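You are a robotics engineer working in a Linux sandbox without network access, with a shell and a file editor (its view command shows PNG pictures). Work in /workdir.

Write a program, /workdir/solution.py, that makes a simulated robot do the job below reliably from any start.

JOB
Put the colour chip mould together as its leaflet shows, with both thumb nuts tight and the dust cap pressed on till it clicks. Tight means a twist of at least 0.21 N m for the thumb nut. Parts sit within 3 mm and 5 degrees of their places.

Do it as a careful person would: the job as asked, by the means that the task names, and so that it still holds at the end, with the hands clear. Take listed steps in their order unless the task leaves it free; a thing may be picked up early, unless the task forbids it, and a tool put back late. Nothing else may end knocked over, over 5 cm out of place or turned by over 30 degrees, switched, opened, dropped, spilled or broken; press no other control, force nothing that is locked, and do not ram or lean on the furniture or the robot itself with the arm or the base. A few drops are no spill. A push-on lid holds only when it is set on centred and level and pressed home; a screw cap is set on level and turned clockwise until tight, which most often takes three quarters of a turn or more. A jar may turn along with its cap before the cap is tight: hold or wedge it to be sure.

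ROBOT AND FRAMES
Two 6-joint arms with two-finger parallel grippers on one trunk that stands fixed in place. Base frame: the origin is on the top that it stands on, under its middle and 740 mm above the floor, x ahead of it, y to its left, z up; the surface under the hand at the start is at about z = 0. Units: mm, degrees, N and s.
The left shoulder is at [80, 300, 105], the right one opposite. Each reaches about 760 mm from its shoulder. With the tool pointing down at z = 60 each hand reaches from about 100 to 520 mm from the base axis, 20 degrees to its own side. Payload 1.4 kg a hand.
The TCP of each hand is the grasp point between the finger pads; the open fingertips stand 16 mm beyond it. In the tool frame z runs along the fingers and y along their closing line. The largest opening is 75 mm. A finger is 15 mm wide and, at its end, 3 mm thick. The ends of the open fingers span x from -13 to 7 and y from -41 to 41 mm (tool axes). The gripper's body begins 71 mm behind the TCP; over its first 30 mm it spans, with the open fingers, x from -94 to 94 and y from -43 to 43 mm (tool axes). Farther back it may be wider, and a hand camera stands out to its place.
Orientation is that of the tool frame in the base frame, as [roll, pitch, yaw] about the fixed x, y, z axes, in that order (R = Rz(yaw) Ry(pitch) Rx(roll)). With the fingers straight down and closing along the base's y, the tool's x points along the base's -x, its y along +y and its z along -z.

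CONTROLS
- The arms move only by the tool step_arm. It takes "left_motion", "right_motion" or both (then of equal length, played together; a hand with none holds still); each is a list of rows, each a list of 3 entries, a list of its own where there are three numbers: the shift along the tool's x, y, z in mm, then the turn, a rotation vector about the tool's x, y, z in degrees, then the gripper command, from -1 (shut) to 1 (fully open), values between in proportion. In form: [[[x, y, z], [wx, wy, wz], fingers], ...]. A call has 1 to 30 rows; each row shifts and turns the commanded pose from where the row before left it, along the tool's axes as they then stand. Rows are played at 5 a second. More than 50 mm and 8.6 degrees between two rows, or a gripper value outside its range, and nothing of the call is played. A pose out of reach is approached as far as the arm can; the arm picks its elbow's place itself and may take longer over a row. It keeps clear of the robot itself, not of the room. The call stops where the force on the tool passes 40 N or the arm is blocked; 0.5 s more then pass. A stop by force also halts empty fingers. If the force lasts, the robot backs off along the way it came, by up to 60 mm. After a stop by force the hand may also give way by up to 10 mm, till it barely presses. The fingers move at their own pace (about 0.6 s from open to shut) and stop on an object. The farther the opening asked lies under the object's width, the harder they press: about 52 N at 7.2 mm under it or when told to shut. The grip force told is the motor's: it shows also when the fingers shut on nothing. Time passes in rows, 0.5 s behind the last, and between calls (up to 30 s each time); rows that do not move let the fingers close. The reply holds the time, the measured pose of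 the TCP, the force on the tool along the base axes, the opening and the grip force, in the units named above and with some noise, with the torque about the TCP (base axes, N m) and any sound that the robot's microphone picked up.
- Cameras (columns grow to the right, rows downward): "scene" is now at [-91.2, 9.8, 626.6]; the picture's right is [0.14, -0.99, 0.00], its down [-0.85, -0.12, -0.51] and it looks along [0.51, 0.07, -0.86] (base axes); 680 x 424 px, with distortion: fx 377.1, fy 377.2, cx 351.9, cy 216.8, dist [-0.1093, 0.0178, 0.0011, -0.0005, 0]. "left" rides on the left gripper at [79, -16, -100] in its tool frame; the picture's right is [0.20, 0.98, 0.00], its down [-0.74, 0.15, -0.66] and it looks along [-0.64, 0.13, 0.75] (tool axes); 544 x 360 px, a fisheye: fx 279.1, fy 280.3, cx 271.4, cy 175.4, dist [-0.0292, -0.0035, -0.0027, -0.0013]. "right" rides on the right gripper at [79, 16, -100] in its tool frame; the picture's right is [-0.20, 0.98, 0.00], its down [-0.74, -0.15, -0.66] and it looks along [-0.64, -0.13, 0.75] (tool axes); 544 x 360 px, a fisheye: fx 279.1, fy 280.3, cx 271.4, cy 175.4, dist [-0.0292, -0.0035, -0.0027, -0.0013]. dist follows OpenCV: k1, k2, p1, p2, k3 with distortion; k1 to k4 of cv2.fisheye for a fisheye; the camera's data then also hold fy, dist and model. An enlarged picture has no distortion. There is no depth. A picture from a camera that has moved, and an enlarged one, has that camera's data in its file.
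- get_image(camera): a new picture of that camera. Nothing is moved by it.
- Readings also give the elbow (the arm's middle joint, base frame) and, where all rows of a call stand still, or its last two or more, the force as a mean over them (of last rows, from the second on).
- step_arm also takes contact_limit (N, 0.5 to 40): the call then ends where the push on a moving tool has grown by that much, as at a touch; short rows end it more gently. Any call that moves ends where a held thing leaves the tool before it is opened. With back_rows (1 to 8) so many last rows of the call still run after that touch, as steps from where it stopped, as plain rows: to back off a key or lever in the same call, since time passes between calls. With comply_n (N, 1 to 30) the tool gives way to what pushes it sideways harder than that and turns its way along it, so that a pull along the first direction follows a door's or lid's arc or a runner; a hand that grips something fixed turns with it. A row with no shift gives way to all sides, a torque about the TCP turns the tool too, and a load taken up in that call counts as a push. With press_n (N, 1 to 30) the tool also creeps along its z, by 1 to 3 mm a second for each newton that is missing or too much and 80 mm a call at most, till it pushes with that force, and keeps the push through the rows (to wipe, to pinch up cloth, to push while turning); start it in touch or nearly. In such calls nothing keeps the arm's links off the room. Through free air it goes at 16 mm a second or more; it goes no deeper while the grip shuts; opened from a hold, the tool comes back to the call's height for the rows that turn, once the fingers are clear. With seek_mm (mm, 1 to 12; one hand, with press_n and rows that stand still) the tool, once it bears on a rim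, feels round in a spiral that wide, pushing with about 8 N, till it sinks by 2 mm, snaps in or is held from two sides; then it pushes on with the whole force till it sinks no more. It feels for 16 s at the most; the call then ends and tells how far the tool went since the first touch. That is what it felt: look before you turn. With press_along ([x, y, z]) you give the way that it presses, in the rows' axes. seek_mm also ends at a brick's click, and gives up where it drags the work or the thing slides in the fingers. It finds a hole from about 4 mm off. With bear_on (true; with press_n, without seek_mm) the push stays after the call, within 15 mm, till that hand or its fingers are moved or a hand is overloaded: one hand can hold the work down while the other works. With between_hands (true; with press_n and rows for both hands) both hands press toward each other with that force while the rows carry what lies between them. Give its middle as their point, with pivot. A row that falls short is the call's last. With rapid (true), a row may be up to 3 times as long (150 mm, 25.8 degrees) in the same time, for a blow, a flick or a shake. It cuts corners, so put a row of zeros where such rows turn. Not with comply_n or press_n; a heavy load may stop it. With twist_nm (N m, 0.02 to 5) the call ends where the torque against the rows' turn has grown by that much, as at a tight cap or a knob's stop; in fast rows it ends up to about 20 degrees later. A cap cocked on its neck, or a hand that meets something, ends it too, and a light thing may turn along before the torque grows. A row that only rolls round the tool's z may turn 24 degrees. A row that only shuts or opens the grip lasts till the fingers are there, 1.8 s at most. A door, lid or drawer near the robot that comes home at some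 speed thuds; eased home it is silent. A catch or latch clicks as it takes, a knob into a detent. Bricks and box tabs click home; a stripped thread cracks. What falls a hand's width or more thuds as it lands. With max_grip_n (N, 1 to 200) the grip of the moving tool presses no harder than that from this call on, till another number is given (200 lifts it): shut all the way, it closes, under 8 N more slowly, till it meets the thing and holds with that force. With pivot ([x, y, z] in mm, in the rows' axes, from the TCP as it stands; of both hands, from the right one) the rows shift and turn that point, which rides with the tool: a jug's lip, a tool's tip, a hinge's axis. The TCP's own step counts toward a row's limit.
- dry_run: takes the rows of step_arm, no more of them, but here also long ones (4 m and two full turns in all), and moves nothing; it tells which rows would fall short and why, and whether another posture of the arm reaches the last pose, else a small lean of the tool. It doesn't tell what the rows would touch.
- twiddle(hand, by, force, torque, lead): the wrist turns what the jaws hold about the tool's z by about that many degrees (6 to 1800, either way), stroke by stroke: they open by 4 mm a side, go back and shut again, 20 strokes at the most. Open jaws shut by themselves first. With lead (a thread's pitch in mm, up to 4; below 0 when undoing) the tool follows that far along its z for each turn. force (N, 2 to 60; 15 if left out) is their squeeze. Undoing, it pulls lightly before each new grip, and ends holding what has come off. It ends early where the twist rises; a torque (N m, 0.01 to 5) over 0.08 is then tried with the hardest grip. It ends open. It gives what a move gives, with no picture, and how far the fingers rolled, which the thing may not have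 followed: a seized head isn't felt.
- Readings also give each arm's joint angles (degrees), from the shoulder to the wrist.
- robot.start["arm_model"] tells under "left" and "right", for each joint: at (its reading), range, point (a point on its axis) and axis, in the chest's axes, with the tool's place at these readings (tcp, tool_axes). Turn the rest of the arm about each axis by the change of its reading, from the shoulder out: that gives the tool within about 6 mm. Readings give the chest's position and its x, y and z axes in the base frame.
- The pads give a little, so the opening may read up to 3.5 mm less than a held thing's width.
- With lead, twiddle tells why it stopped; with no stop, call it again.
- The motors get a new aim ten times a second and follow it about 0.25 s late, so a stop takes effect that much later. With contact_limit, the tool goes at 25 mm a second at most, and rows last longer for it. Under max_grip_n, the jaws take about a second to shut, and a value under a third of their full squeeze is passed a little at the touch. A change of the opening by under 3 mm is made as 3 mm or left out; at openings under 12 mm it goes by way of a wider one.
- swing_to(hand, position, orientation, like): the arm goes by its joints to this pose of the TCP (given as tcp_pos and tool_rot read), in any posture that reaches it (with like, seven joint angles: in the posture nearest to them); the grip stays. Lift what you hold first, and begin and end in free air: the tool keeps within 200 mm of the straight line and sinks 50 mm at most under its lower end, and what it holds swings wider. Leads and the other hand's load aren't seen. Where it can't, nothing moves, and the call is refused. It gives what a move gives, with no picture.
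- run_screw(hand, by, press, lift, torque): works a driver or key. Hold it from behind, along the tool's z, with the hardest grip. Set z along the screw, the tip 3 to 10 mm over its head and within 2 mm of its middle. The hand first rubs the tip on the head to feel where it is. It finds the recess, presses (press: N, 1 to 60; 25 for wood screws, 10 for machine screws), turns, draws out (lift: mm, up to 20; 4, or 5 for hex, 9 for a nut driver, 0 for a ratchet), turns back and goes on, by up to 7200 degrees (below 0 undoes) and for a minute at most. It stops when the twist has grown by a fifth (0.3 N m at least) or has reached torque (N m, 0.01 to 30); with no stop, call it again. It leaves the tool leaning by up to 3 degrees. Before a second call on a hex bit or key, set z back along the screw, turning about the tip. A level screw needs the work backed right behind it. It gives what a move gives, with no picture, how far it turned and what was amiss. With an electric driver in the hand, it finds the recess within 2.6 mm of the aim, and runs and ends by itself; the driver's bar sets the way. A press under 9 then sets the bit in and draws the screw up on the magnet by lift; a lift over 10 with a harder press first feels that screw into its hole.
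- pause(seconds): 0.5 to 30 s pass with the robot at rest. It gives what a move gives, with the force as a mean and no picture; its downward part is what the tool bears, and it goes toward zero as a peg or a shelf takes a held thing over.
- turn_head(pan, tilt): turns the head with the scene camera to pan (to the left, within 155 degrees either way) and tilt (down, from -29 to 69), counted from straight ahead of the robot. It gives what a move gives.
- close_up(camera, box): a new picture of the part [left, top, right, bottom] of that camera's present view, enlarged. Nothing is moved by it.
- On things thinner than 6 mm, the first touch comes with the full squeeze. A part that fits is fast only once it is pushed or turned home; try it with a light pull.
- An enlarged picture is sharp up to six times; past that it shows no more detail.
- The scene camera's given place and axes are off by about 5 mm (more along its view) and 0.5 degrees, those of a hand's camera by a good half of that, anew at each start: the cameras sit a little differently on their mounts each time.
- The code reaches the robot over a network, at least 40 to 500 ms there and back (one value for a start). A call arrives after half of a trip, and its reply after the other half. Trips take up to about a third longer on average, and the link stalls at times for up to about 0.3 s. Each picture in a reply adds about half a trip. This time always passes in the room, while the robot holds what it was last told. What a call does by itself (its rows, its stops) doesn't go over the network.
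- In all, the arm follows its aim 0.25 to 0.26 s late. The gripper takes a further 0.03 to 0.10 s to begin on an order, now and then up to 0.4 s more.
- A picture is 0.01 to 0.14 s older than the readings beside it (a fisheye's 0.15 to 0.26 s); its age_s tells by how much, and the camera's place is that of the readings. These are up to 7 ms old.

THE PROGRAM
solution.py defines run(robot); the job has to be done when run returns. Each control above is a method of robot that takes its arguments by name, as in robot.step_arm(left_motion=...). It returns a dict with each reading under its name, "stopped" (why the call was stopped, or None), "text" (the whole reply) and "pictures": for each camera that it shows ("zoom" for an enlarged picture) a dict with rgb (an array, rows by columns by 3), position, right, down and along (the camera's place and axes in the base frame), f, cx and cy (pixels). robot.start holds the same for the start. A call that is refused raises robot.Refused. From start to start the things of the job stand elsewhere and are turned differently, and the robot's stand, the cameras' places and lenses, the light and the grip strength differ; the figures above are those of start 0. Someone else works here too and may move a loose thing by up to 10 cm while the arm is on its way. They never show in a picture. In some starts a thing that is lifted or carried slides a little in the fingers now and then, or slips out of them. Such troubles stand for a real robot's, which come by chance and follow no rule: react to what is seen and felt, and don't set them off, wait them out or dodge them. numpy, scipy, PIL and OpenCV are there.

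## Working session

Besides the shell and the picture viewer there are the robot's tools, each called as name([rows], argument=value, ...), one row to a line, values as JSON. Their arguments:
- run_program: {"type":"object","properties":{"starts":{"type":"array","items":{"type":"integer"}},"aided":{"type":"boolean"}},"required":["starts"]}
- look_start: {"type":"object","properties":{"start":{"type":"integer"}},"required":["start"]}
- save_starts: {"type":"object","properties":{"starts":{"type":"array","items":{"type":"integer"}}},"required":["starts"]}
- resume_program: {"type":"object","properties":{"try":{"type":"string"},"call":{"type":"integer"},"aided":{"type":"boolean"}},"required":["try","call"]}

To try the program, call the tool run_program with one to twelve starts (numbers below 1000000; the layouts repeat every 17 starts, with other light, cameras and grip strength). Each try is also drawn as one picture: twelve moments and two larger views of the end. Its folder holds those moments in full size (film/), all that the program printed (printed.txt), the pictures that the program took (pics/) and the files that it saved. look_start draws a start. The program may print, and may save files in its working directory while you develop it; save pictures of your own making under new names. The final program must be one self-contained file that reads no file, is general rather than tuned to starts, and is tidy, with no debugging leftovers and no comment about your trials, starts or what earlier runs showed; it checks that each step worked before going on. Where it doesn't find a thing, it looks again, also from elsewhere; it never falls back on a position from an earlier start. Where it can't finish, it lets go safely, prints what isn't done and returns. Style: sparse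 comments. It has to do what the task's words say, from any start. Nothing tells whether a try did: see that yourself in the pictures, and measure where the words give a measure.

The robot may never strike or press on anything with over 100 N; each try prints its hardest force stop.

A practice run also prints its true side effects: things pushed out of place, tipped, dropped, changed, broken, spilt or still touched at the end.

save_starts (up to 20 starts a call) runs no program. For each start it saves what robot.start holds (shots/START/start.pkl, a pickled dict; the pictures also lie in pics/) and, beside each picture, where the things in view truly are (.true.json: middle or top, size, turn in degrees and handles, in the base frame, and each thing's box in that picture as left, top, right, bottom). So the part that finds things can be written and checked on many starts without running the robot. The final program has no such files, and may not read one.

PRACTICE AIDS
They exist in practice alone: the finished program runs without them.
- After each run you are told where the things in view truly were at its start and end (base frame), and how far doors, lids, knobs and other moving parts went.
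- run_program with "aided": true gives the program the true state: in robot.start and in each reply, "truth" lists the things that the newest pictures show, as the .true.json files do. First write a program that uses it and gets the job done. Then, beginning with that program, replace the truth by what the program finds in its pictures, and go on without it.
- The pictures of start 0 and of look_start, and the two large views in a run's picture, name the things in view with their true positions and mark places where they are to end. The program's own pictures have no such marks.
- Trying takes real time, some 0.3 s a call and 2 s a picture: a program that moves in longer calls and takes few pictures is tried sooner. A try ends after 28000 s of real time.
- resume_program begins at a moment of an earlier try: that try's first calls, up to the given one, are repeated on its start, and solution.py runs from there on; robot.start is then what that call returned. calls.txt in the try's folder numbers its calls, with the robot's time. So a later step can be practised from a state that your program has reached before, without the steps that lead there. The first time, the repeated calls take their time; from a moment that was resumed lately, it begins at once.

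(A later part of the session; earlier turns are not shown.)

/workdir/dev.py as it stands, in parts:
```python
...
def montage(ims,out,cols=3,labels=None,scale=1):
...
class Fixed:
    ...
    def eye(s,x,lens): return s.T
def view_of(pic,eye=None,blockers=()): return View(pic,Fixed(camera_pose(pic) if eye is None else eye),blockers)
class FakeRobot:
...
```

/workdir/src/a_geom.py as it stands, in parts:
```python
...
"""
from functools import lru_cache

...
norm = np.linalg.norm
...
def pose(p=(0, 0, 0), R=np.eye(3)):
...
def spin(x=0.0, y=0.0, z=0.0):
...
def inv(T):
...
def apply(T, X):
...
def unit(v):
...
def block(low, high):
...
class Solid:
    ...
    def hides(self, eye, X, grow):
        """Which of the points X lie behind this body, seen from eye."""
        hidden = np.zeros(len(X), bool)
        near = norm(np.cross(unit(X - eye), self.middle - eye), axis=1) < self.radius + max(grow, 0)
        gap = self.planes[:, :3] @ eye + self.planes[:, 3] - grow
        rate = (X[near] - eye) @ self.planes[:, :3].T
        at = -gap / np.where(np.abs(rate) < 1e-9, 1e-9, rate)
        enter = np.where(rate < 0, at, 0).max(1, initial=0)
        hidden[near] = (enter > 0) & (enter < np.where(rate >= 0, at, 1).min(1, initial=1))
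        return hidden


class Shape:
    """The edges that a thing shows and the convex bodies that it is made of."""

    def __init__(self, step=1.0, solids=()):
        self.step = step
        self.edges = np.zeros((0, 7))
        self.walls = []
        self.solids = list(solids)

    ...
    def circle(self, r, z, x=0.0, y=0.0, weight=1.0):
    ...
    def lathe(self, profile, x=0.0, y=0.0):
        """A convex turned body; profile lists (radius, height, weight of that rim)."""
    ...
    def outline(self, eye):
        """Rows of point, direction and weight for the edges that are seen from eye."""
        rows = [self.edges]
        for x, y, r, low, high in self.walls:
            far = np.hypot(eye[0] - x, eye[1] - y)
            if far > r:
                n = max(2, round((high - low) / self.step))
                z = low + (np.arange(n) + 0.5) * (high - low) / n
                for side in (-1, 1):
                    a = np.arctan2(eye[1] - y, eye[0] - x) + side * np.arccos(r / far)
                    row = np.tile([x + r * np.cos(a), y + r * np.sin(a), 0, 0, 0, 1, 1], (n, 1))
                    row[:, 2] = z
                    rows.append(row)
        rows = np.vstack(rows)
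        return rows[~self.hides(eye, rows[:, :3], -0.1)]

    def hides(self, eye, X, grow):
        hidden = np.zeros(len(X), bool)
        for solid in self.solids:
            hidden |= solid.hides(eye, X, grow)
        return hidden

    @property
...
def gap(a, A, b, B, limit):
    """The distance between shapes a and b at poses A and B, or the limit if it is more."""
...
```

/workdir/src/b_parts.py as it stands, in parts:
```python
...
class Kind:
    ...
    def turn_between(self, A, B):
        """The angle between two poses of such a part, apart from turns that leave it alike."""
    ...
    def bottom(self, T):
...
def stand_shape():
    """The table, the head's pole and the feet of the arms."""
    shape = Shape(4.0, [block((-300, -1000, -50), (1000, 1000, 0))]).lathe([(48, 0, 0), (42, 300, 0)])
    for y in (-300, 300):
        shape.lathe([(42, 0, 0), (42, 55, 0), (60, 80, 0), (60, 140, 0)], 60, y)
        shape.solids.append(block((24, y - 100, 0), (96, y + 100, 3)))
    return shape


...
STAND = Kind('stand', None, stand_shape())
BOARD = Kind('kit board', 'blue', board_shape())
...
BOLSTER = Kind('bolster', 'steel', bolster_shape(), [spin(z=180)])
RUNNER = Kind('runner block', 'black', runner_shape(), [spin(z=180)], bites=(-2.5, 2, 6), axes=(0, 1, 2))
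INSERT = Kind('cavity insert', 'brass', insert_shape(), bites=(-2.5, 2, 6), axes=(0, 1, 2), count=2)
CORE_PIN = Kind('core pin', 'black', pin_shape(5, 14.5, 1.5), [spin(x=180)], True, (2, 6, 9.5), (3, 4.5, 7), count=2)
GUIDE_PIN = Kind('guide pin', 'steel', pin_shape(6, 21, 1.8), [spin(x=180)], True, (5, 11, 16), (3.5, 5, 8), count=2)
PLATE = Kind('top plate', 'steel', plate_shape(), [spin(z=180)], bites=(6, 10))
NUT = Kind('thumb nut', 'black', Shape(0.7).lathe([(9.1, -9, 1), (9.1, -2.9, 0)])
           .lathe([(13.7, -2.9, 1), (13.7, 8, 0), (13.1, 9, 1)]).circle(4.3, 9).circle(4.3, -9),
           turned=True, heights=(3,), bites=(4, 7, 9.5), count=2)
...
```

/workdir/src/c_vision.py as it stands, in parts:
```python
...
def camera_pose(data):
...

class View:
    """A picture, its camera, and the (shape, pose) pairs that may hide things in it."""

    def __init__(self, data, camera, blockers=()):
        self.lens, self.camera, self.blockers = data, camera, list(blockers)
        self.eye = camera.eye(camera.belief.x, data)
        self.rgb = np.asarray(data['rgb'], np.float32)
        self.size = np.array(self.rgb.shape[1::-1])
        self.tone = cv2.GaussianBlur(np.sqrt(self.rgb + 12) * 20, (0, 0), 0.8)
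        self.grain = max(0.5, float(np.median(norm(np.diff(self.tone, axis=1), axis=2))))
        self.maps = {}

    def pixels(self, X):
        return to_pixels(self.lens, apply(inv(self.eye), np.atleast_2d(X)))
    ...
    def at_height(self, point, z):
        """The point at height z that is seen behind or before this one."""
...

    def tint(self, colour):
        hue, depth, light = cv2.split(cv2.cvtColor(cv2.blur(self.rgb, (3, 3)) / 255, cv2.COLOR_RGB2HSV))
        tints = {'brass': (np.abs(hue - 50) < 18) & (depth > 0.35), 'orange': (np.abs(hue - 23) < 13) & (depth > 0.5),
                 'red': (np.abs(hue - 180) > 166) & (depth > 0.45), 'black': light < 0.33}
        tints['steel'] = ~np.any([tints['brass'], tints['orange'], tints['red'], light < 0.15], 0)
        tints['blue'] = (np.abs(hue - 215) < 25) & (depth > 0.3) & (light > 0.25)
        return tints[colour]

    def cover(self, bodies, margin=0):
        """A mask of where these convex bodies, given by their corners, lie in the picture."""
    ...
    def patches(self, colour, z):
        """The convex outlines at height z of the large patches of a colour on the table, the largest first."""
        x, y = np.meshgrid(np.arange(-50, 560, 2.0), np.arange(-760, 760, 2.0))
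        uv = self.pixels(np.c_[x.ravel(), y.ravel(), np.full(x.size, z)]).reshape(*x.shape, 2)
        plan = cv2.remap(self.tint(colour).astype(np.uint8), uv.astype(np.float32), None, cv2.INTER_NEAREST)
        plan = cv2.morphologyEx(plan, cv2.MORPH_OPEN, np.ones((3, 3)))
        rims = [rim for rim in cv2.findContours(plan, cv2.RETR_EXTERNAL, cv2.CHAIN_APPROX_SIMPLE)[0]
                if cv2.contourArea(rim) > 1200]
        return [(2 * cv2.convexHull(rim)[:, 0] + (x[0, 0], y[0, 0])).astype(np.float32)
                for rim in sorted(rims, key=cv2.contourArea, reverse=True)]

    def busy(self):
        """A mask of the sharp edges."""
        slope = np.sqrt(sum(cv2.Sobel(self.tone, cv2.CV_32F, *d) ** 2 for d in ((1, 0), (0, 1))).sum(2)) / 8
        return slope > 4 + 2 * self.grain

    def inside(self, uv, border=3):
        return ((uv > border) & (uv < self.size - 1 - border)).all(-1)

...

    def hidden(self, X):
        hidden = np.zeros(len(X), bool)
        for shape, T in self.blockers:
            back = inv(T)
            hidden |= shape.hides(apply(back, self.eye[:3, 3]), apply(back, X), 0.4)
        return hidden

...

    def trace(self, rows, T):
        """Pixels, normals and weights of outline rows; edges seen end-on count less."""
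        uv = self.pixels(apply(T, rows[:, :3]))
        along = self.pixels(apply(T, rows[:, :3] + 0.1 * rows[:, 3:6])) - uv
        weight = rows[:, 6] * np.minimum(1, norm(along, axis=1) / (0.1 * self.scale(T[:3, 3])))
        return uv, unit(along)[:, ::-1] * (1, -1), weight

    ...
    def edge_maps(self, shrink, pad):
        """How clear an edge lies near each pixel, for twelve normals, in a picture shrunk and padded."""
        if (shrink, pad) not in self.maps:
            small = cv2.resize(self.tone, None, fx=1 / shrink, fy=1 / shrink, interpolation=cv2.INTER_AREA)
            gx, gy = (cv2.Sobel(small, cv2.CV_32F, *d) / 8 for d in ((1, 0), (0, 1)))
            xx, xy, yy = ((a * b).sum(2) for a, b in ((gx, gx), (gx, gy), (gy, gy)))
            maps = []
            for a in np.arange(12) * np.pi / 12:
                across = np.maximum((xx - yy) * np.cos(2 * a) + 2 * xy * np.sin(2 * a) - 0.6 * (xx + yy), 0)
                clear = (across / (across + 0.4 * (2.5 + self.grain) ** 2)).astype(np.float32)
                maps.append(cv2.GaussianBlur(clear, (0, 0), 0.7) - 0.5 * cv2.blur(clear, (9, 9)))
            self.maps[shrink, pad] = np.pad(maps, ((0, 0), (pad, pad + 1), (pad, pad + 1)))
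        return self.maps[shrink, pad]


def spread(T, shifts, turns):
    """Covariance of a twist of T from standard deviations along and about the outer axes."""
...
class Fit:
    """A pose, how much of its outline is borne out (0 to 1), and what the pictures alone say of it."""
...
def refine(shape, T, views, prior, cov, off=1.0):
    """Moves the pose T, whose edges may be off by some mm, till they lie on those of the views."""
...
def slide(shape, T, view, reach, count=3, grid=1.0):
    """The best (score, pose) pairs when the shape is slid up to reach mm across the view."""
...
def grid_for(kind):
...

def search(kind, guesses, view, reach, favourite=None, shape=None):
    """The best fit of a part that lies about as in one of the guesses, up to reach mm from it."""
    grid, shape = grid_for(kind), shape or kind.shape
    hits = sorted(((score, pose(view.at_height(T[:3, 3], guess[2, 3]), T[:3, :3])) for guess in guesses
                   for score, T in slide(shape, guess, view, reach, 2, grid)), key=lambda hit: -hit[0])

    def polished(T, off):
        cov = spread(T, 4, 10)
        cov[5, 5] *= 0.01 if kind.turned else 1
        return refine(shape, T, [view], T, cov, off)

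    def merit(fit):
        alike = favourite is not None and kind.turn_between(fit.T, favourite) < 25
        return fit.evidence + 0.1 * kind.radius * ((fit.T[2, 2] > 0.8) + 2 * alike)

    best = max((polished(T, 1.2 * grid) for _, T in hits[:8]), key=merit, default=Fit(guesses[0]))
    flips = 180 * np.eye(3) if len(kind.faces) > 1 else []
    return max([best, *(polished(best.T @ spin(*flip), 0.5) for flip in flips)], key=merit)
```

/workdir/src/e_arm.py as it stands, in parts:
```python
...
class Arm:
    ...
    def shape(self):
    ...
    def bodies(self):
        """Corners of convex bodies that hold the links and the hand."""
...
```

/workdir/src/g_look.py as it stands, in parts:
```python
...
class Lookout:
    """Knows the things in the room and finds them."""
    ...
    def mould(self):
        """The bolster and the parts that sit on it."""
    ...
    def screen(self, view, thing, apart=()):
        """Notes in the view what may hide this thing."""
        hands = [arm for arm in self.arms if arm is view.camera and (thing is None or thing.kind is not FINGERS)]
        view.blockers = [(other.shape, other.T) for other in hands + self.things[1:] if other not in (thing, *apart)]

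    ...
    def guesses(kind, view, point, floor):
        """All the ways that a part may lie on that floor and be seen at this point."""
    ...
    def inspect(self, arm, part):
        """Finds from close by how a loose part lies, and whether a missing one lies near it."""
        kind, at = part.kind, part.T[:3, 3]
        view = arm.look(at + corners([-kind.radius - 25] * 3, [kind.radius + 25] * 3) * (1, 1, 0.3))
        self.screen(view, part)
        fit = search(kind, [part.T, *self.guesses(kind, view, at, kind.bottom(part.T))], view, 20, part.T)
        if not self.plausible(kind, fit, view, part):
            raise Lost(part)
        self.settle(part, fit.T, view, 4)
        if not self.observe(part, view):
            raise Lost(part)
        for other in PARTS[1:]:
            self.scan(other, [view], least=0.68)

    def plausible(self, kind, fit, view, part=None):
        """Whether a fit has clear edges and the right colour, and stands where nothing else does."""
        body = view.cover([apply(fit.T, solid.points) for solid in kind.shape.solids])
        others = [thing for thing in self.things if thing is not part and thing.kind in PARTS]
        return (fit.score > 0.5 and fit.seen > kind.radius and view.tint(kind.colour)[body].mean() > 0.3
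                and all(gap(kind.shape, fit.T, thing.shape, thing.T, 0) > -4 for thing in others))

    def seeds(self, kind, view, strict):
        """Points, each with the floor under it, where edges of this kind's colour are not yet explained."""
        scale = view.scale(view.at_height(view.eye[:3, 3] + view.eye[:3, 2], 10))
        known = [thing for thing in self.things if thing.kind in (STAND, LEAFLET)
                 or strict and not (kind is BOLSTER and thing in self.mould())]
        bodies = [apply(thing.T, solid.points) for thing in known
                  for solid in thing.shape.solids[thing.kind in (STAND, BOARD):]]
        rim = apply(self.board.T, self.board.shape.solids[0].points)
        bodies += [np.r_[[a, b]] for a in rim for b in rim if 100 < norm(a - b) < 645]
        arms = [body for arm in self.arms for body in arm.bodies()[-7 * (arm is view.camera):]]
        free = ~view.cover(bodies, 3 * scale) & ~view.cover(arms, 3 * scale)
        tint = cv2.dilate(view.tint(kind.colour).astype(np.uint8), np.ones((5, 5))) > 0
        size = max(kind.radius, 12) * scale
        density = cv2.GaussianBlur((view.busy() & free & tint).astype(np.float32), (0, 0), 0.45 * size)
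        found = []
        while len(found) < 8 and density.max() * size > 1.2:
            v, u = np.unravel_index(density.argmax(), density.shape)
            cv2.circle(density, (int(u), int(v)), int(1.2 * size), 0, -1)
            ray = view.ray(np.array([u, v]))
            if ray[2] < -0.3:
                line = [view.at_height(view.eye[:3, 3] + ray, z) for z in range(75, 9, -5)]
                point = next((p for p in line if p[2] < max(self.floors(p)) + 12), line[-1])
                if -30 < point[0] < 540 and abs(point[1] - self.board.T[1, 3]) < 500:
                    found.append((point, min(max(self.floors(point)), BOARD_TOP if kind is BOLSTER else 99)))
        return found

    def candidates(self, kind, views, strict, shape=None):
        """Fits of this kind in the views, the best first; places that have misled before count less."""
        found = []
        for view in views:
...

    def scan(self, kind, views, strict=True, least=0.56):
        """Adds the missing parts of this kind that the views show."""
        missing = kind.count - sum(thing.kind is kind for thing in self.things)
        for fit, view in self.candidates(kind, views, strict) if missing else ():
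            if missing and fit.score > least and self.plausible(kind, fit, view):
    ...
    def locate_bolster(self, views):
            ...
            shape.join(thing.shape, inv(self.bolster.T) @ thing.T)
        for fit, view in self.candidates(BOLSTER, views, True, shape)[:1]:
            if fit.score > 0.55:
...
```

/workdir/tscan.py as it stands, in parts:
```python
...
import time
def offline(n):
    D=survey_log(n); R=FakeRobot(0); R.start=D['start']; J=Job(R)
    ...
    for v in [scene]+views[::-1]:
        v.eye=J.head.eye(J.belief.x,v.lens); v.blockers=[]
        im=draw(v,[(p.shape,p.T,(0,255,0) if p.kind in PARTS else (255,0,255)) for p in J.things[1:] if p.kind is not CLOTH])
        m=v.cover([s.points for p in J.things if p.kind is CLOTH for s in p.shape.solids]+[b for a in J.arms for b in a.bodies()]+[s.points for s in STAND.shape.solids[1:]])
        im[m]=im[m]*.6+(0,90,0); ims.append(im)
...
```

View /workdir/v/s3.png

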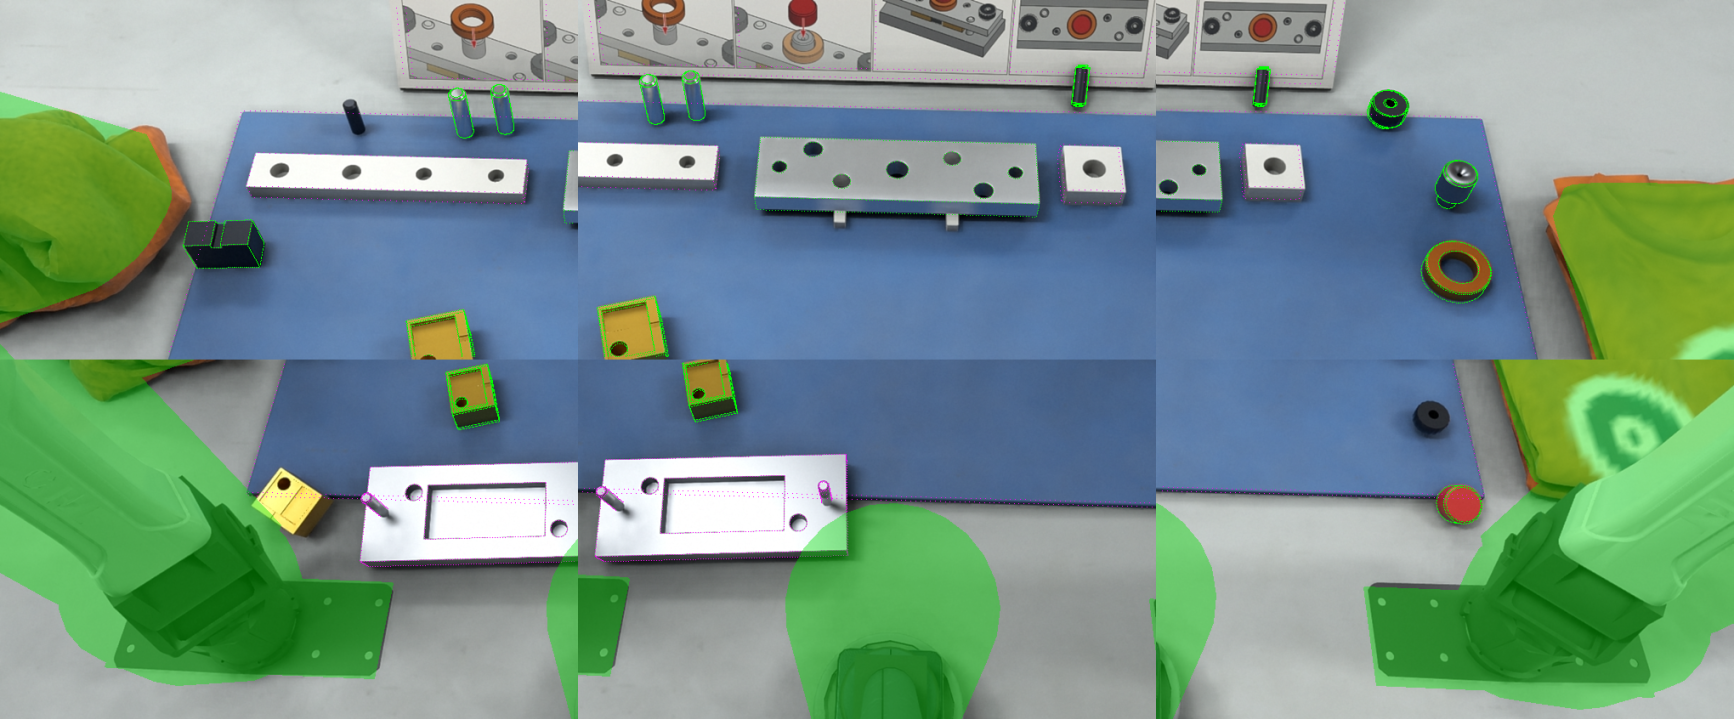

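```bash
cd /workdir && python3 - <<'E'
s=open('src/a_geom.py').read()
i=s.index('        hidden = np.zeros(len(X), bool)\n        near ='); j=s.index('class Shape:')
s=s[:i]+'''        gap = self.planes[:, :3] @ eye + self.planes[:, 3] - grow
        rate = (X - eye) @ self.planes[:, :3].T + 1e-9
        at = -gap / rate
        enter = np.where(rate < 0, at, 0).max(1)
        return (enter > 0) & (enter < np.where(rate < 0, 1, at).min(1, initial=1))


'''+s[j:]
s=s.replace('''        rows = np.vstack(rows)
        return rows[~self.hides(eye, rows[:, :3], -0.1)]

    def hides(self, eye, X, grow):
        hidden = np.zeros(len(X), bool)
        for solid in self.solids:
            hidden |= solid.hides(eye, X, grow)
        return hidden
''','''        rows = np.vstack(rows)
        for solid in self.solids:
            rows = rows[~solid.hides(eye, rows[:, :3], -0.1)]
        return rows
''')
open('src/a_geom.py','w').write(s)

s=open('src/c_vision.py').read()
s=s.replace('''    """A picture, its camera, and the (shape, pose) pairs that may hide things in it."""

    def __init__(self, data, camera, blockers=()):
        self.lens, self.camera, self.blockers = data, camera, list(blockers)
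''','''    """A picture, its camera, and the bodies that may hide things in it."""

    def __init__(self, data, camera):
        self.lens, self.camera = data, camera
        self.block([])
''')
i=s.index('    def hidden(self, X):'); j=s.index('    def trace(self')
s=s[:i]+'''    def block(self, things):
        placed = [(solid, T) for shape, T in ((thing.shape, thing.T) for thing in things) for solid in shape.solids]
        self.blockers = [(solid, inv(T)) for solid, T in placed]
        self.balls = np.reshape([(*apply(T, solid.middle), solid.radius) for solid, T in placed], (-1, 4))

    def outline(self, shape, T):
        eye = self.eye[:3, 3]
        rows = shape.outline(apply(inv(T), eye))
        X = apply(T, rows[:, :3])
        seen = self.inside(self.pixels(X))
        if seen.any():
            middle = X[seen].mean(0)
            ray, to = unit(middle - eye), self.balls[:, :3] - eye
            aside = norm(to - np.outer(to @ ray, ray), axis=1) - self.balls[:, 3]
            for i in np.flatnonzero(aside < norm(X[seen] - middle, axis=1).max() + 1):
                solid, back = self.blockers[i]
                seen &= ~solid.hides(apply(back, eye), apply(back, X), 0.4)
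        return rows[seen]

'''+s[j:]
i=s.index('def search(')
s=s[:i]+'''def sweep(kind, shape, guesses, view, reach):
    """The best (score, pose) pairs for a part that lies about as in one of the guesses, up to reach mm from it."""
    hits = [(score, pose(view.at_height(T[:3, 3], guess[2, 3]), T[:3, :3])) for guess in guesses
            for score, T in slide(shape, guess, view, reach, 2, grid_for(kind))]
    return sorted(hits, key=lambda hit: -hit[0])[:7]


def polish(kind, shape, hits, view, favourite=None):
    """The best fit that the hits lead to; in doubt an upright one, or one that lies like the favourite."""
    def fitted(T, off):
        cov = spread(T, 4, 10)
        cov[5, 5] *= 0.01 if kind.turned else 1
        return refine(shape, T, [view], T, cov, off)

    def merit(fit):
        alike = favourite is not None and kind.turn_between(fit.T, favourite) < 25
        return fit.evidence + 0.1 * kind.radius * ((fit.T[2, 2] > 0.8) + 2 * alike)

    best = max((fitted(T, 1.2 * grid_for(kind)) for _, T in hits), key=merit, default=Fit(np.eye(4)))
    flips = 180 * np.eye(3) if len(kind.faces) > 1 else []
    return max([best, *(fitted(best.T @ spin(*flip), 0.5) for flip in flips)], key=merit)
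'''
s=s.replace('''    def tint(self, colour):
        hue,''','''    @cached_property
    def tints(self):
        hue,''').replace("        return tints[colour]","        return tints").replace("self.tint(colour)","self.tints[colour]")
s=s.replace('''    def busy(self):''','''    @cached_property
    def busy(self):''')
open('src/c_vision.py','w').write(s)
s=open('src/a_geom.py').read()
s=s.replace("from functools import lru_cache","from functools import cached_property, lru_cache")
open('src/a_geom.py','w').write(s)

s=open('src/b_parts.py').read()
s=s.replace('''    shape = Shape(4.0, [block((-300, -1000, -50), (1000, 1000, 0))]).lathe([(48, 0, 0), (42, 300, 0)])
''','''    shape = Shape(4.0, [block((-300, -1000, -50), (1000, 1000, 0))])
    shape.lathe([(42, 60, 0), (42, 300, 0)]).lathe([(48, 0, 0), (42, 60, 0)])
''')
open('src/b_parts.py','w').write(s)

s=open('src/g_look.py').read()
s=s.replace("view.blockers = [(other.shape, other.T) for other in hands + self.things[1:] if other not in (thing, *apart)]","view.block([other for other in hands + self.things[1:] if other not in (thing, *apart)])")
s=s.replace('''        fit = search(kind, [part.T, *self.guesses(kind, view, at, kind.bottom(part.T))], view, 20, part.T)
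''','''        hits = sweep(kind, kind.shape, [part.T, *self.guesses(kind, view, at, kind.bottom(part.T))], view, 20)
        fit = polish(kind, kind.shape, hits, view, part.T)
''')
s=s.replace("view.tint(kind.colour)","view.tints[kind.colour]").replace("view.busy()","view.busy")
s=s.replace('''                and all(gap(kind.shape, fit.T, thing.shape, thing.T, 0) > -4 for thing in others))''','''                and all(gap(kind.shape, fit.T, thing.shape, thing.T, 0) > -4
                        and norm((fit.T - thing.T)[:3, 3]) > 0.8 * (kind.half.min() + thing.kind.half.min())
                        for thing in others))''')
s=s.replace("for solid in thing.shape.solids[thing.kind in (STAND, BOARD):]]","for solid in thing.shape.solids[{STAND: 2, BOARD: 1}.get(thing.kind, 0):]]")
s=s.replace("(0, 0), 0.45 * size)","(0, 0), 0.65 * size)").replace("density.max() * size > 1.2","density.max() * size > 0.8")
i=s.index('    def candidates('); j=s.index('    def scan(')
s=s[:i]+'''    def candidates(self, kind, shape, views, strict):
        """Fits of this kind with their views, the best first; places that have misled before count less."""
        def doubt(T):
            return 0.12 * sum(norm(T[:3, 3] - spot) < 20 for other, spot in self.misled if other is kind)

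        seeds, swept, found = [], [], []
        for view in views:
            self.screen(view, None, self.mould() if kind is BOLSTER else ())
            seeds += [(np.abs(view.pixels(point) / view.size - 0.5).max(), point, floor, view)
                      for point, floor in self.seeds(kind, view, strict)]
        seeds.sort(key=lambda seed: seed[0])
        for i, (_, point, floor, view) in enumerate(seeds):
            if all(seed[3] is view or norm(seed[1] - point) > 0.6 * kind.radius + 5 for seed in seeds[:i]):
                hits = sweep(kind, shape, self.guesses(kind, view, point, floor), view, 0.6 * kind.radius + 8)
                swept += [(hits[0][0] - doubt(hits[0][1]), hits, view)] if hits else []
        for _, hits, view in sorted(swept, key=lambda entry: -entry[0])[:3 * kind.count + 2]:
            fit = polish(kind, shape, hits, view)
            found.append((fit.evidence - doubt(fit.T) * fit.seen, fit, view))
        return [(fit, view) for merit, fit, view in sorted(found, key=lambda entry: -entry[0]) if merit > 0]

'''+s[j:]
s=s.replace("self.candidates(kind, views, strict) if","self.candidates(kind, kind.shape, views, strict) if").replace("self.candidates(BOLSTER, views, True, shape)","self.candidates(BOLSTER, shape, views, True)")
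open('src/g_look.py','w').write(s)
s=open('dev.py').read()
s=s.replace("def view_of(pic,eye=None,blockers=()): return View(pic,Fixed(camera_pose(pic) if eye is None else eye),blockers)","def view_of(pic,eye=None): return View(pic,Fixed(camera_pose(pic) if eye is None else eye))")
s="import os\nos.environ['OMP_NUM_THREADS']=os.environ['OPENBLAS_NUM_THREADS']='1'\n"+s
open('dev.py','w').write(s)
s=open('tscan.py').read()
s=s.replace("v.blockers=[]","v.block([])").replace("STAND.shape.solids[1:]","STAND.shape.solids[2:]")
open('tscan.py','w').write(s)
E
cat > t.py <<'E'
from tscan import *
import cProfile,pstats,dev
sw=dev.sweep
import collections;C=collections.Counter()
def sweep2(kind,*a): C[kind.name]+=1; return sw(kind,*a)
dev.sweep=sweep2
pr=cProfile.Profile();pr.enable();offline(3);pr.disable();print(C)
pstats.Stats(pr).sort_stats('cumtime').print_stats(16)
E
python3 t.py 2>&1 | cut -c1-200 | grep -v "^$"
```

```text
3 t84 board0 [4. 7.] board [5. 0.] True leaf [ 7. -0.] True | MISS guide pin [447. 168.  29.] MISS core pin [448. 246.  23.] tilt cavity insert 168/14 MISS guide pin [451. 139.  29.] n 19 worst 17
Counter({'runner block': 41, 'thumb nut': 41, 'sprue bush': 38, 'guide pin': 36, 'core pin': 33, 'top plate': 29, 'bolster': 28, 'cavity insert': 20, 'locating ring': 20, 'dust cap': 8})
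         12668998 function calls (12658948 primitive calls) in 84.908 seconds
   Ordered by: cumulative time
   List reduced from 542 to 16 due to restriction <16>
   ncalls  tottime  percall  cumtime  percall filename:lineno(function)
        1    0.031    0.031   84.908   84.908 /workdir/tscan.py:3(offline)
       10    0.020    0.002   79.667    7.967 /workdir/src/g_look.py:140(candidates)
        9    0.002    0.000   72.199    8.022 /workdir/src/g_look.py:160(scan)
    19765   26.786    0.001   56.350    0.003 /workdir/src/c_vision.py:189(slide)
      294    0.020    0.000   56.152    0.191 /workdir/t.py:5(sweep2)
      294    0.198    0.001   56.132    0.191 /workdir/src/c_vision.py:214(sweep)
    25017    1.851    0.000   27.191    0.001 /workdir/src/c_vision.py:97(outline)
      670    0.831    0.001   21.003    0.031 /workdir/src/c_vision.py:160(refine)
       62    0.002    0.000   18.156    0.293 /workdir/src/c_vision.py:221(polish)
      590    0.006    0.000   18.127    0.031 /workdir/src/c_vision.py:223(fitted)
   106942    8.068    0.000   15.967    0.000 /workdir/src/a_geom.py:114(hides)
80214/71061    0.040    0.000   13.797    0.000 {built-in method builtins.max}
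      496    0.002    0.000   13.742    0.028 /workdir/src/c_vision.py:232(<genexpr>)
    25017    1.743    0.000   12.347    0.000 /workdir/src/a_geom.py:175(outline)
   635159   10.835    0.000   10.835    0.000 {method 'reduce' of 'numpy.ufunc' objects}
        1    0.000    0.000   10.796   10.796 /workdir/src/g_look.py:170(locate_bolster)
```

```bash
cd /workdir && cat > t.py <<'E'
from tscan import *
import tscan
tscan.PARTS=(PLATE,)
J,views=offline(3)
import dev
G=cv2.GaussianBlur;masks=[]
def gb(a,k,s):
    if a.ndim==2 and s>3: masks.append(a)
    return G(a,k,s)
cv2.GaussianBlur=gb
ims=[]
for v in views[::-1]:
    im=v.rgb.copy()
    for k,col in((GUIDE_PIN,(0,255,0)),(NUT,(255,0,0)),(INSERT,(255,255,0))):
        S=J.seeds(k,v,True); im[masks[-1]>0]=col
        for p,f in S: cv2.circle(im,tuple(int(x) for x in v.pixels(p)[0]),12,col,1)
    ims.append(im); print(v.grain)
montage(ims,'v/a.png',3,scale=.85)
E
python3 t.py | tail -6
```

```text
0.6214919686317444
0.5806474685668945
0.5838605761528015
0.6339826583862305
0.5332238674163818
0.619485080242157
```

View /workdir/v/a.png

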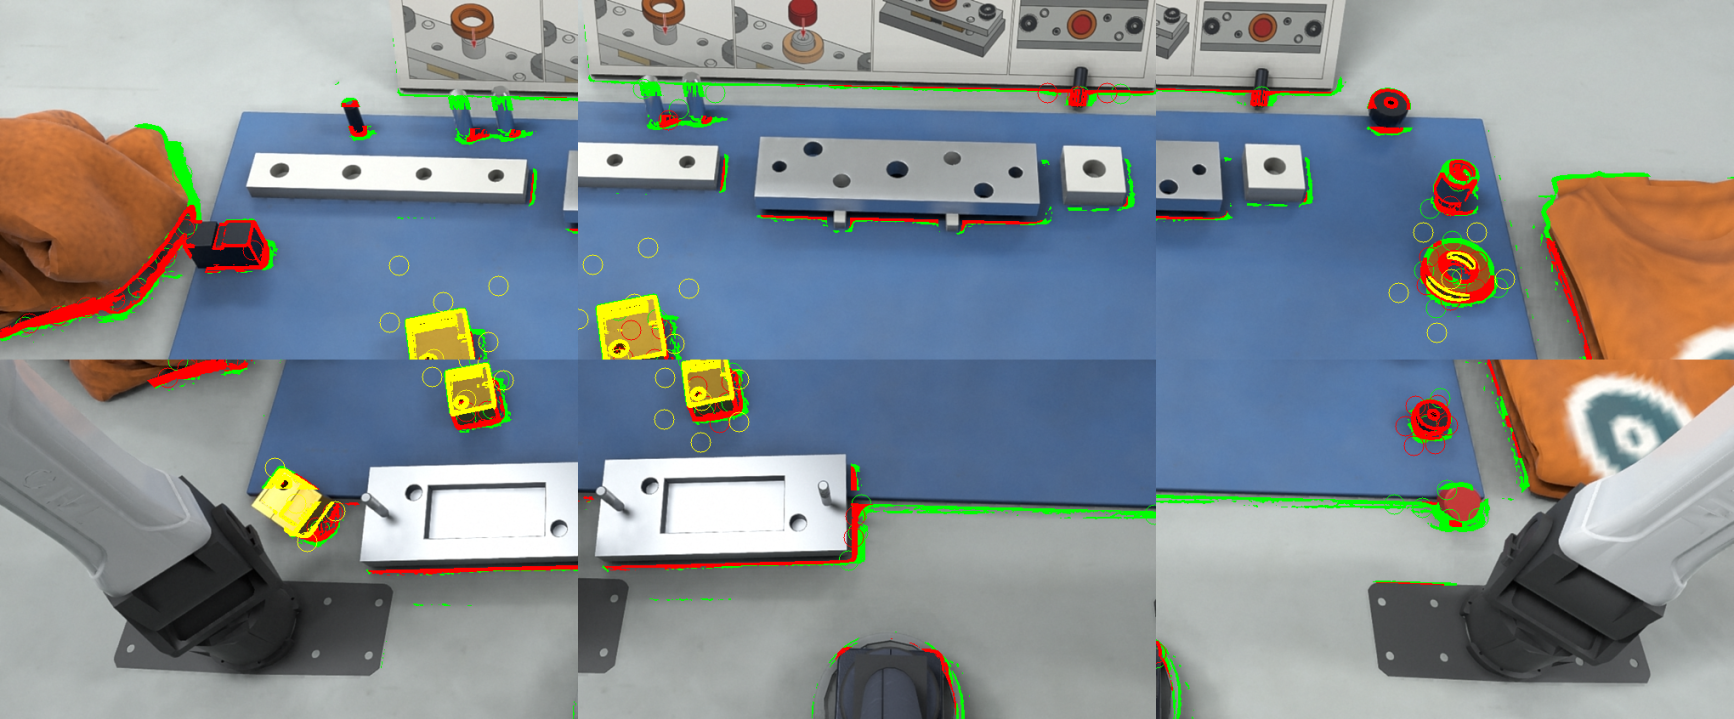

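```bash
cd /workdir && python3 - <<'E'
s=open('src/c_vision.py').read()
i=s.index('    @cached_property\n    def busy'); j=s.index('    def inside(')
s=s[:i]+'''    def knots(self, mask, size):
        """Pixels round which sharp edges of several directions crowd within the mask, the clearest first."""
        xx, xy, yy = slopes(self.tone - cv2.GaussianBlur(self.tone, (0, 0), 2.5))
        weight = mask * (xx + yy) / (xx + yy + (2 + 2 * self.grain) ** 2) * (xx + yy > (1 + self.grain) ** 2)
        bent = weight * np.array([xx + yy, xx - yy, 2 * xy]) / (xx + yy + 1e-6)
        step = max(1, int(size / 8))
        total, a, b = (cv2.GaussianBlur(cv2.blur(layer, (step, step))[::step, ::step], (0, 0), 0.7 * size / step)
                       for layer in bent.astype(np.float32))
        crowd = (total - np.hypot(a, b)) * size
        peaks = np.argwhere((crowd >= cv2.dilate(crowd, np.ones((5, 5)))) & (crowd > 0.2))
        return step * peaks[np.argsort(-crowd[tuple(peaks.T)])][:, ::-1]

'''+s[j:]
s=s.replace('''            small = cv2.resize(self.tone, None, fx=1 / shrink, fy=1 / shrink, interpolation=cv2.INTER_AREA)
            gx, gy = (cv2.Sobel(small, cv2.CV_32F, *d) / 8 for d in ((1, 0), (0, 1)))
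            xx, xy, yy = ((a * b).sum(2) for a, b in ((gx, gx), (gx, gy), (gy, gy)))
''','''            xx, xy, yy = slopes(cv2.resize(self.tone, None, fx=1 / shrink, fy=1 / shrink, interpolation=cv2.INTER_AREA))
''')
s=s.replace('''class View:''','''def slopes(picture):
    """Products of a picture's slopes along x and y, summed over its colours."""
    gx, gy = (cv2.Sobel(picture, cv2.CV_32F, *d) / 8 for d in ((1, 0), (0, 1)))
    return [(a * b).sum(2) for a, b in ((gx, gx), (gx, gy), (gy, gy))]


class View:''')
open('src/c_vision.py','w').write(s)
s=open('src/g_look.py').read()
i=s.index("        rim = apply(self.board.T, self.board.shape.solids[0]"); j=s.index("            if ray[2] < -0.3:")
s=s[:i]+'''        bodies += [body for arm in self.arms for body in arm.bodies()[-7 * (arm is view.camera):]]
        tint = cv2.dilate(view.tints[kind.colour].astype(np.uint8), np.ones((5, 5))) > 0
        found = []
        for uv in view.knots(tint & ~view.cover(bodies, 3 * scale), max(kind.radius, 12) * scale)[:8]:
            ray = view.ray(uv)
'''+s[j:]
open('src/g_look.py','w').write(s)
E
cat > t.py <<'E'
from tscan import *
import dev
sw=dev.sweep
import collections;C=collections.Counter()
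def sweep2(kind,*a): C[kind.name]+=1; return sw(kind,*a)
dev.sweep=sweep2
se=Lookout.seeds;L=[]
def seeds(s,k,v,st):
    r=se(s,k,v,st);L.append((k,v,r));return r
Lookout.seeds=seeds
J,views=offline(int(sys.argv[1]));print(C)
ims=[]
for v in views[::-1]:
    im=v.rgb.copy()
    for k,w,S in L:
        col={GUIDE_PIN:(0,255,0),RUNNER:(255,0,0),INSERT:(255,255,0),BOLSTER:(255,0,255),CORE_PIN:(0,255,255)}.get(k)
        if w is v and col:
            for p,f in S: cv2.circle(im,tuple(int(x) for x in v.pixels(p)[0]),int(k.radius*.6),col,1)
    ims.append(im)
montage(ims,'v/a.png',3,scale=.85)
E
python3 t.py 3 | tail -6
```

```text
3 t45 board0 [4. 7.] board [5. 1.] True leaf [7. 0.] True | MISS guide pin [447. 168.  29.] MISS guide pin [451. 139.  29.] MISS top plate [390.  -5.  23.] n 18 worst 17
Counter({'guide pin': 39, 'sprue bush': 38, 'thumb nut': 19, 'runner block': 16, 'core pin': 16, 'bolster': 10, 'top plate': 9, 'locating ring': 7, 'cavity insert': 3, 'dust cap': 2})
```

View /workdir/v/a.png

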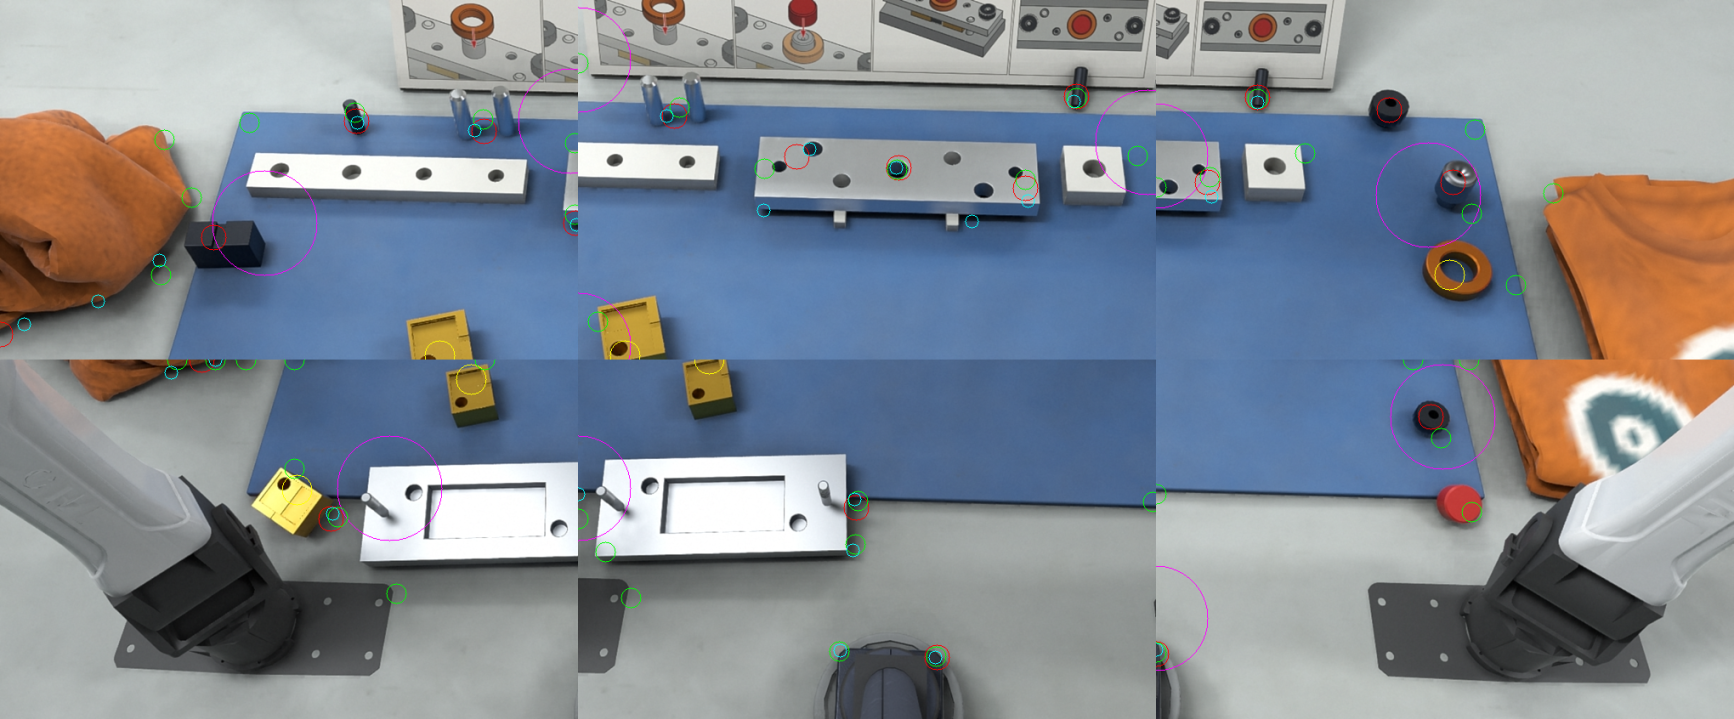

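```bash
cd /workdir && python3 - <<'E'
s=open('src/c_vision.py').read()
s=s.replace('''        total, a, b = (cv2.GaussianBlur(cv2.blur(layer, (step, step))[::step, ::step], (0, 0), 0.7 * size / step)
                       for layer in bent.astype(np.float32))
''','''        total, a, b = (cv2.GaussianBlur(cv2.blur(layer, (step, step))[::step, ::step], (0, 0), size / step,
                                        borderType=cv2.BORDER_CONSTANT) for layer in bent.astype(np.float32))
''').replace("step = max(1, int(size / 8))","step = max(1, int(size / 5))").replace("(crowd > 0.2)","(crowd > 0.15)")
open('src/c_vision.py','w').write(s)
s=open('src/g_look.py').read()
s=s.replace("max(kind.radius, 12) * scale)[:8]:","(3 + 0.6 * kind.half.min()) * scale)[:10]:".replace("(3 + 0.6 * kind.half.min())","(2 + 0.7 * kind.half[1])"))
s=s.replace("view, 0.6 * kind.radius + 8)","view, 0.75 * kind.radius + 4)")
open('src/g_look.py','w').write(s)
s=open('tscan.py').read()
s=s.replace("def offline(n):","""_c=Lookout.candidates;VERB=os.environ.get('V','')
def _cand(s,k,*a):
    r=_c(s,k,*a)
    if VERB and VERB in k.name+' all': print('  ',k.name,['%s %.2f/%.0f'%(f.T[:3,3].round().astype(int),f.score,f.evidence) for f,v in r[:k.count+3]])
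    return r
Lookout.candidates=_cand
def offline(n):""")
open('tscan.py','w').write(s)
E
(V=all python3 tscan.py 3 > v/1.txt & V=all python3 tscan.py 10 > v/2.txt; wait); cat v/1.txt v/2.txt
```

```text
   bolster ['[150 130  29] 0.87/411', '[150 131  27] 0.88/337']
   top plate ['[393  -3  25] 0.92/334', '[398  -4  20] 0.82/248', '[400   8  16] 0.57/56']
   cavity insert ['[258 158  21] 0.89/119', '[152 289  19] 0.78/104']
   locating ring ['[ 327 -259   15] 0.73/79', '[281 404  22] 0.79/47', '[339 322  25] 0.58/18', '[ 354 -321   24] 0.56/14']
   dust cap ['[ 163 -281   15] 0.79/69']
   runner block ['[342 319  13] 0.88/87', '[ 508 -107   13] 0.72/47', '[177  47  21] 0.67/15', '[444 155  23] 0.55/9']
   thumb nut ['[ 474 -230   12] 0.86/43', '[ 242 -272   11] 0.75/41', '[145  38  13] 0.87/29', '[462 159  24] 0.68/27', '[126  30  20] 0.66/24']
   sprue bush ['[ 399 -267   16] 0.86/69', '[164 290  20] 0.70/12', '[ 457 -224   24] 0.56/12', '[ 237 -267   25] 0.52/3']
   guide pin ['[ 411 -155   14] 0.88/18', '[163 285  22] 0.77/13', '[500 211   5] 0.62/12', '[156 301  25] 0.62/10', '[ 455 -222   18] 0.58/9']
   core pin ['[453 250  17] 0.85/28', '[453 250  17] 0.85/28', '[451 140  26] 0.67/16', '[465 144  22] 0.67/14', '[120  41   9] 0.67/11']
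3 t54 board0 [4. 7.] board [5. 1.] True leaf [8. 1.] True | MISS guide pin [447. 168.  29.] MISS guide pin [451. 139.  29.] MISS core pin [ 486. -138.   12.] n 19 worst 16
   bolster ['[247  22  29] 0.94/460', '[247  22  29] 0.94/460']
   top plate ['[392   1  23] 0.96/364', '[399 -30  14] 0.55/37', '[400  31  14] 0.54/30']
   cavity insert ['[335 281  21] 0.93/126', '[155 325  15] 0.61/32']
   locating ring ['[ 360 -242   14] 0.76/86', '[290 405  18] 0.67/28', '[ 399 -373   20] 0.64/19', '[342 337  22] 0.57/16']
   dust cap ['[ 198 -224   17] 0.80/70']
   runner block ['[286 253  15] 0.91/92', '[155 322  30] 0.74/49', '[ 434 -136   14] 0.63/20', '[396  85  18] 0.67/19']
   thumb nut ['[ 453 -172   13] 0.80/47', '[ 291 -247   18] 0.85/42', '[363 -80  27] 0.73/34', '[361  12  30] 0.67/26', '[274 421  16] 0.61/20']
   sprue bush ['[ 440 -126   22] 0.86/67', '[ 434 -165   29] 0.55/11', '[ 191 -222   31] 0.51/3', '[ 191 -222   31] 0.51/3']
   guide pin ['[484 298  13] 0.87/44', '[480 296  18] 0.85/41', '[396 -89  26] 0.89/22', '[397 -89  24] 0.87/21', '[370 -61  13] 0.91/20']
   core pin ['[173 -42  18] 0.87/26', '[175 -42  13] 0.89/26', '[191 -71  18] 0.85/25', '[388 -78  19] 0.78/14', '[387 -78  20] 0.78/14']
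10 t54 board0 [-9. -5.] board [ 3. -6.] True leaf [ -3. -19.] True | MISS guide pin [487. 268.   6.] MISS core pin [187. -64.  23.] n 18 worst 13
```

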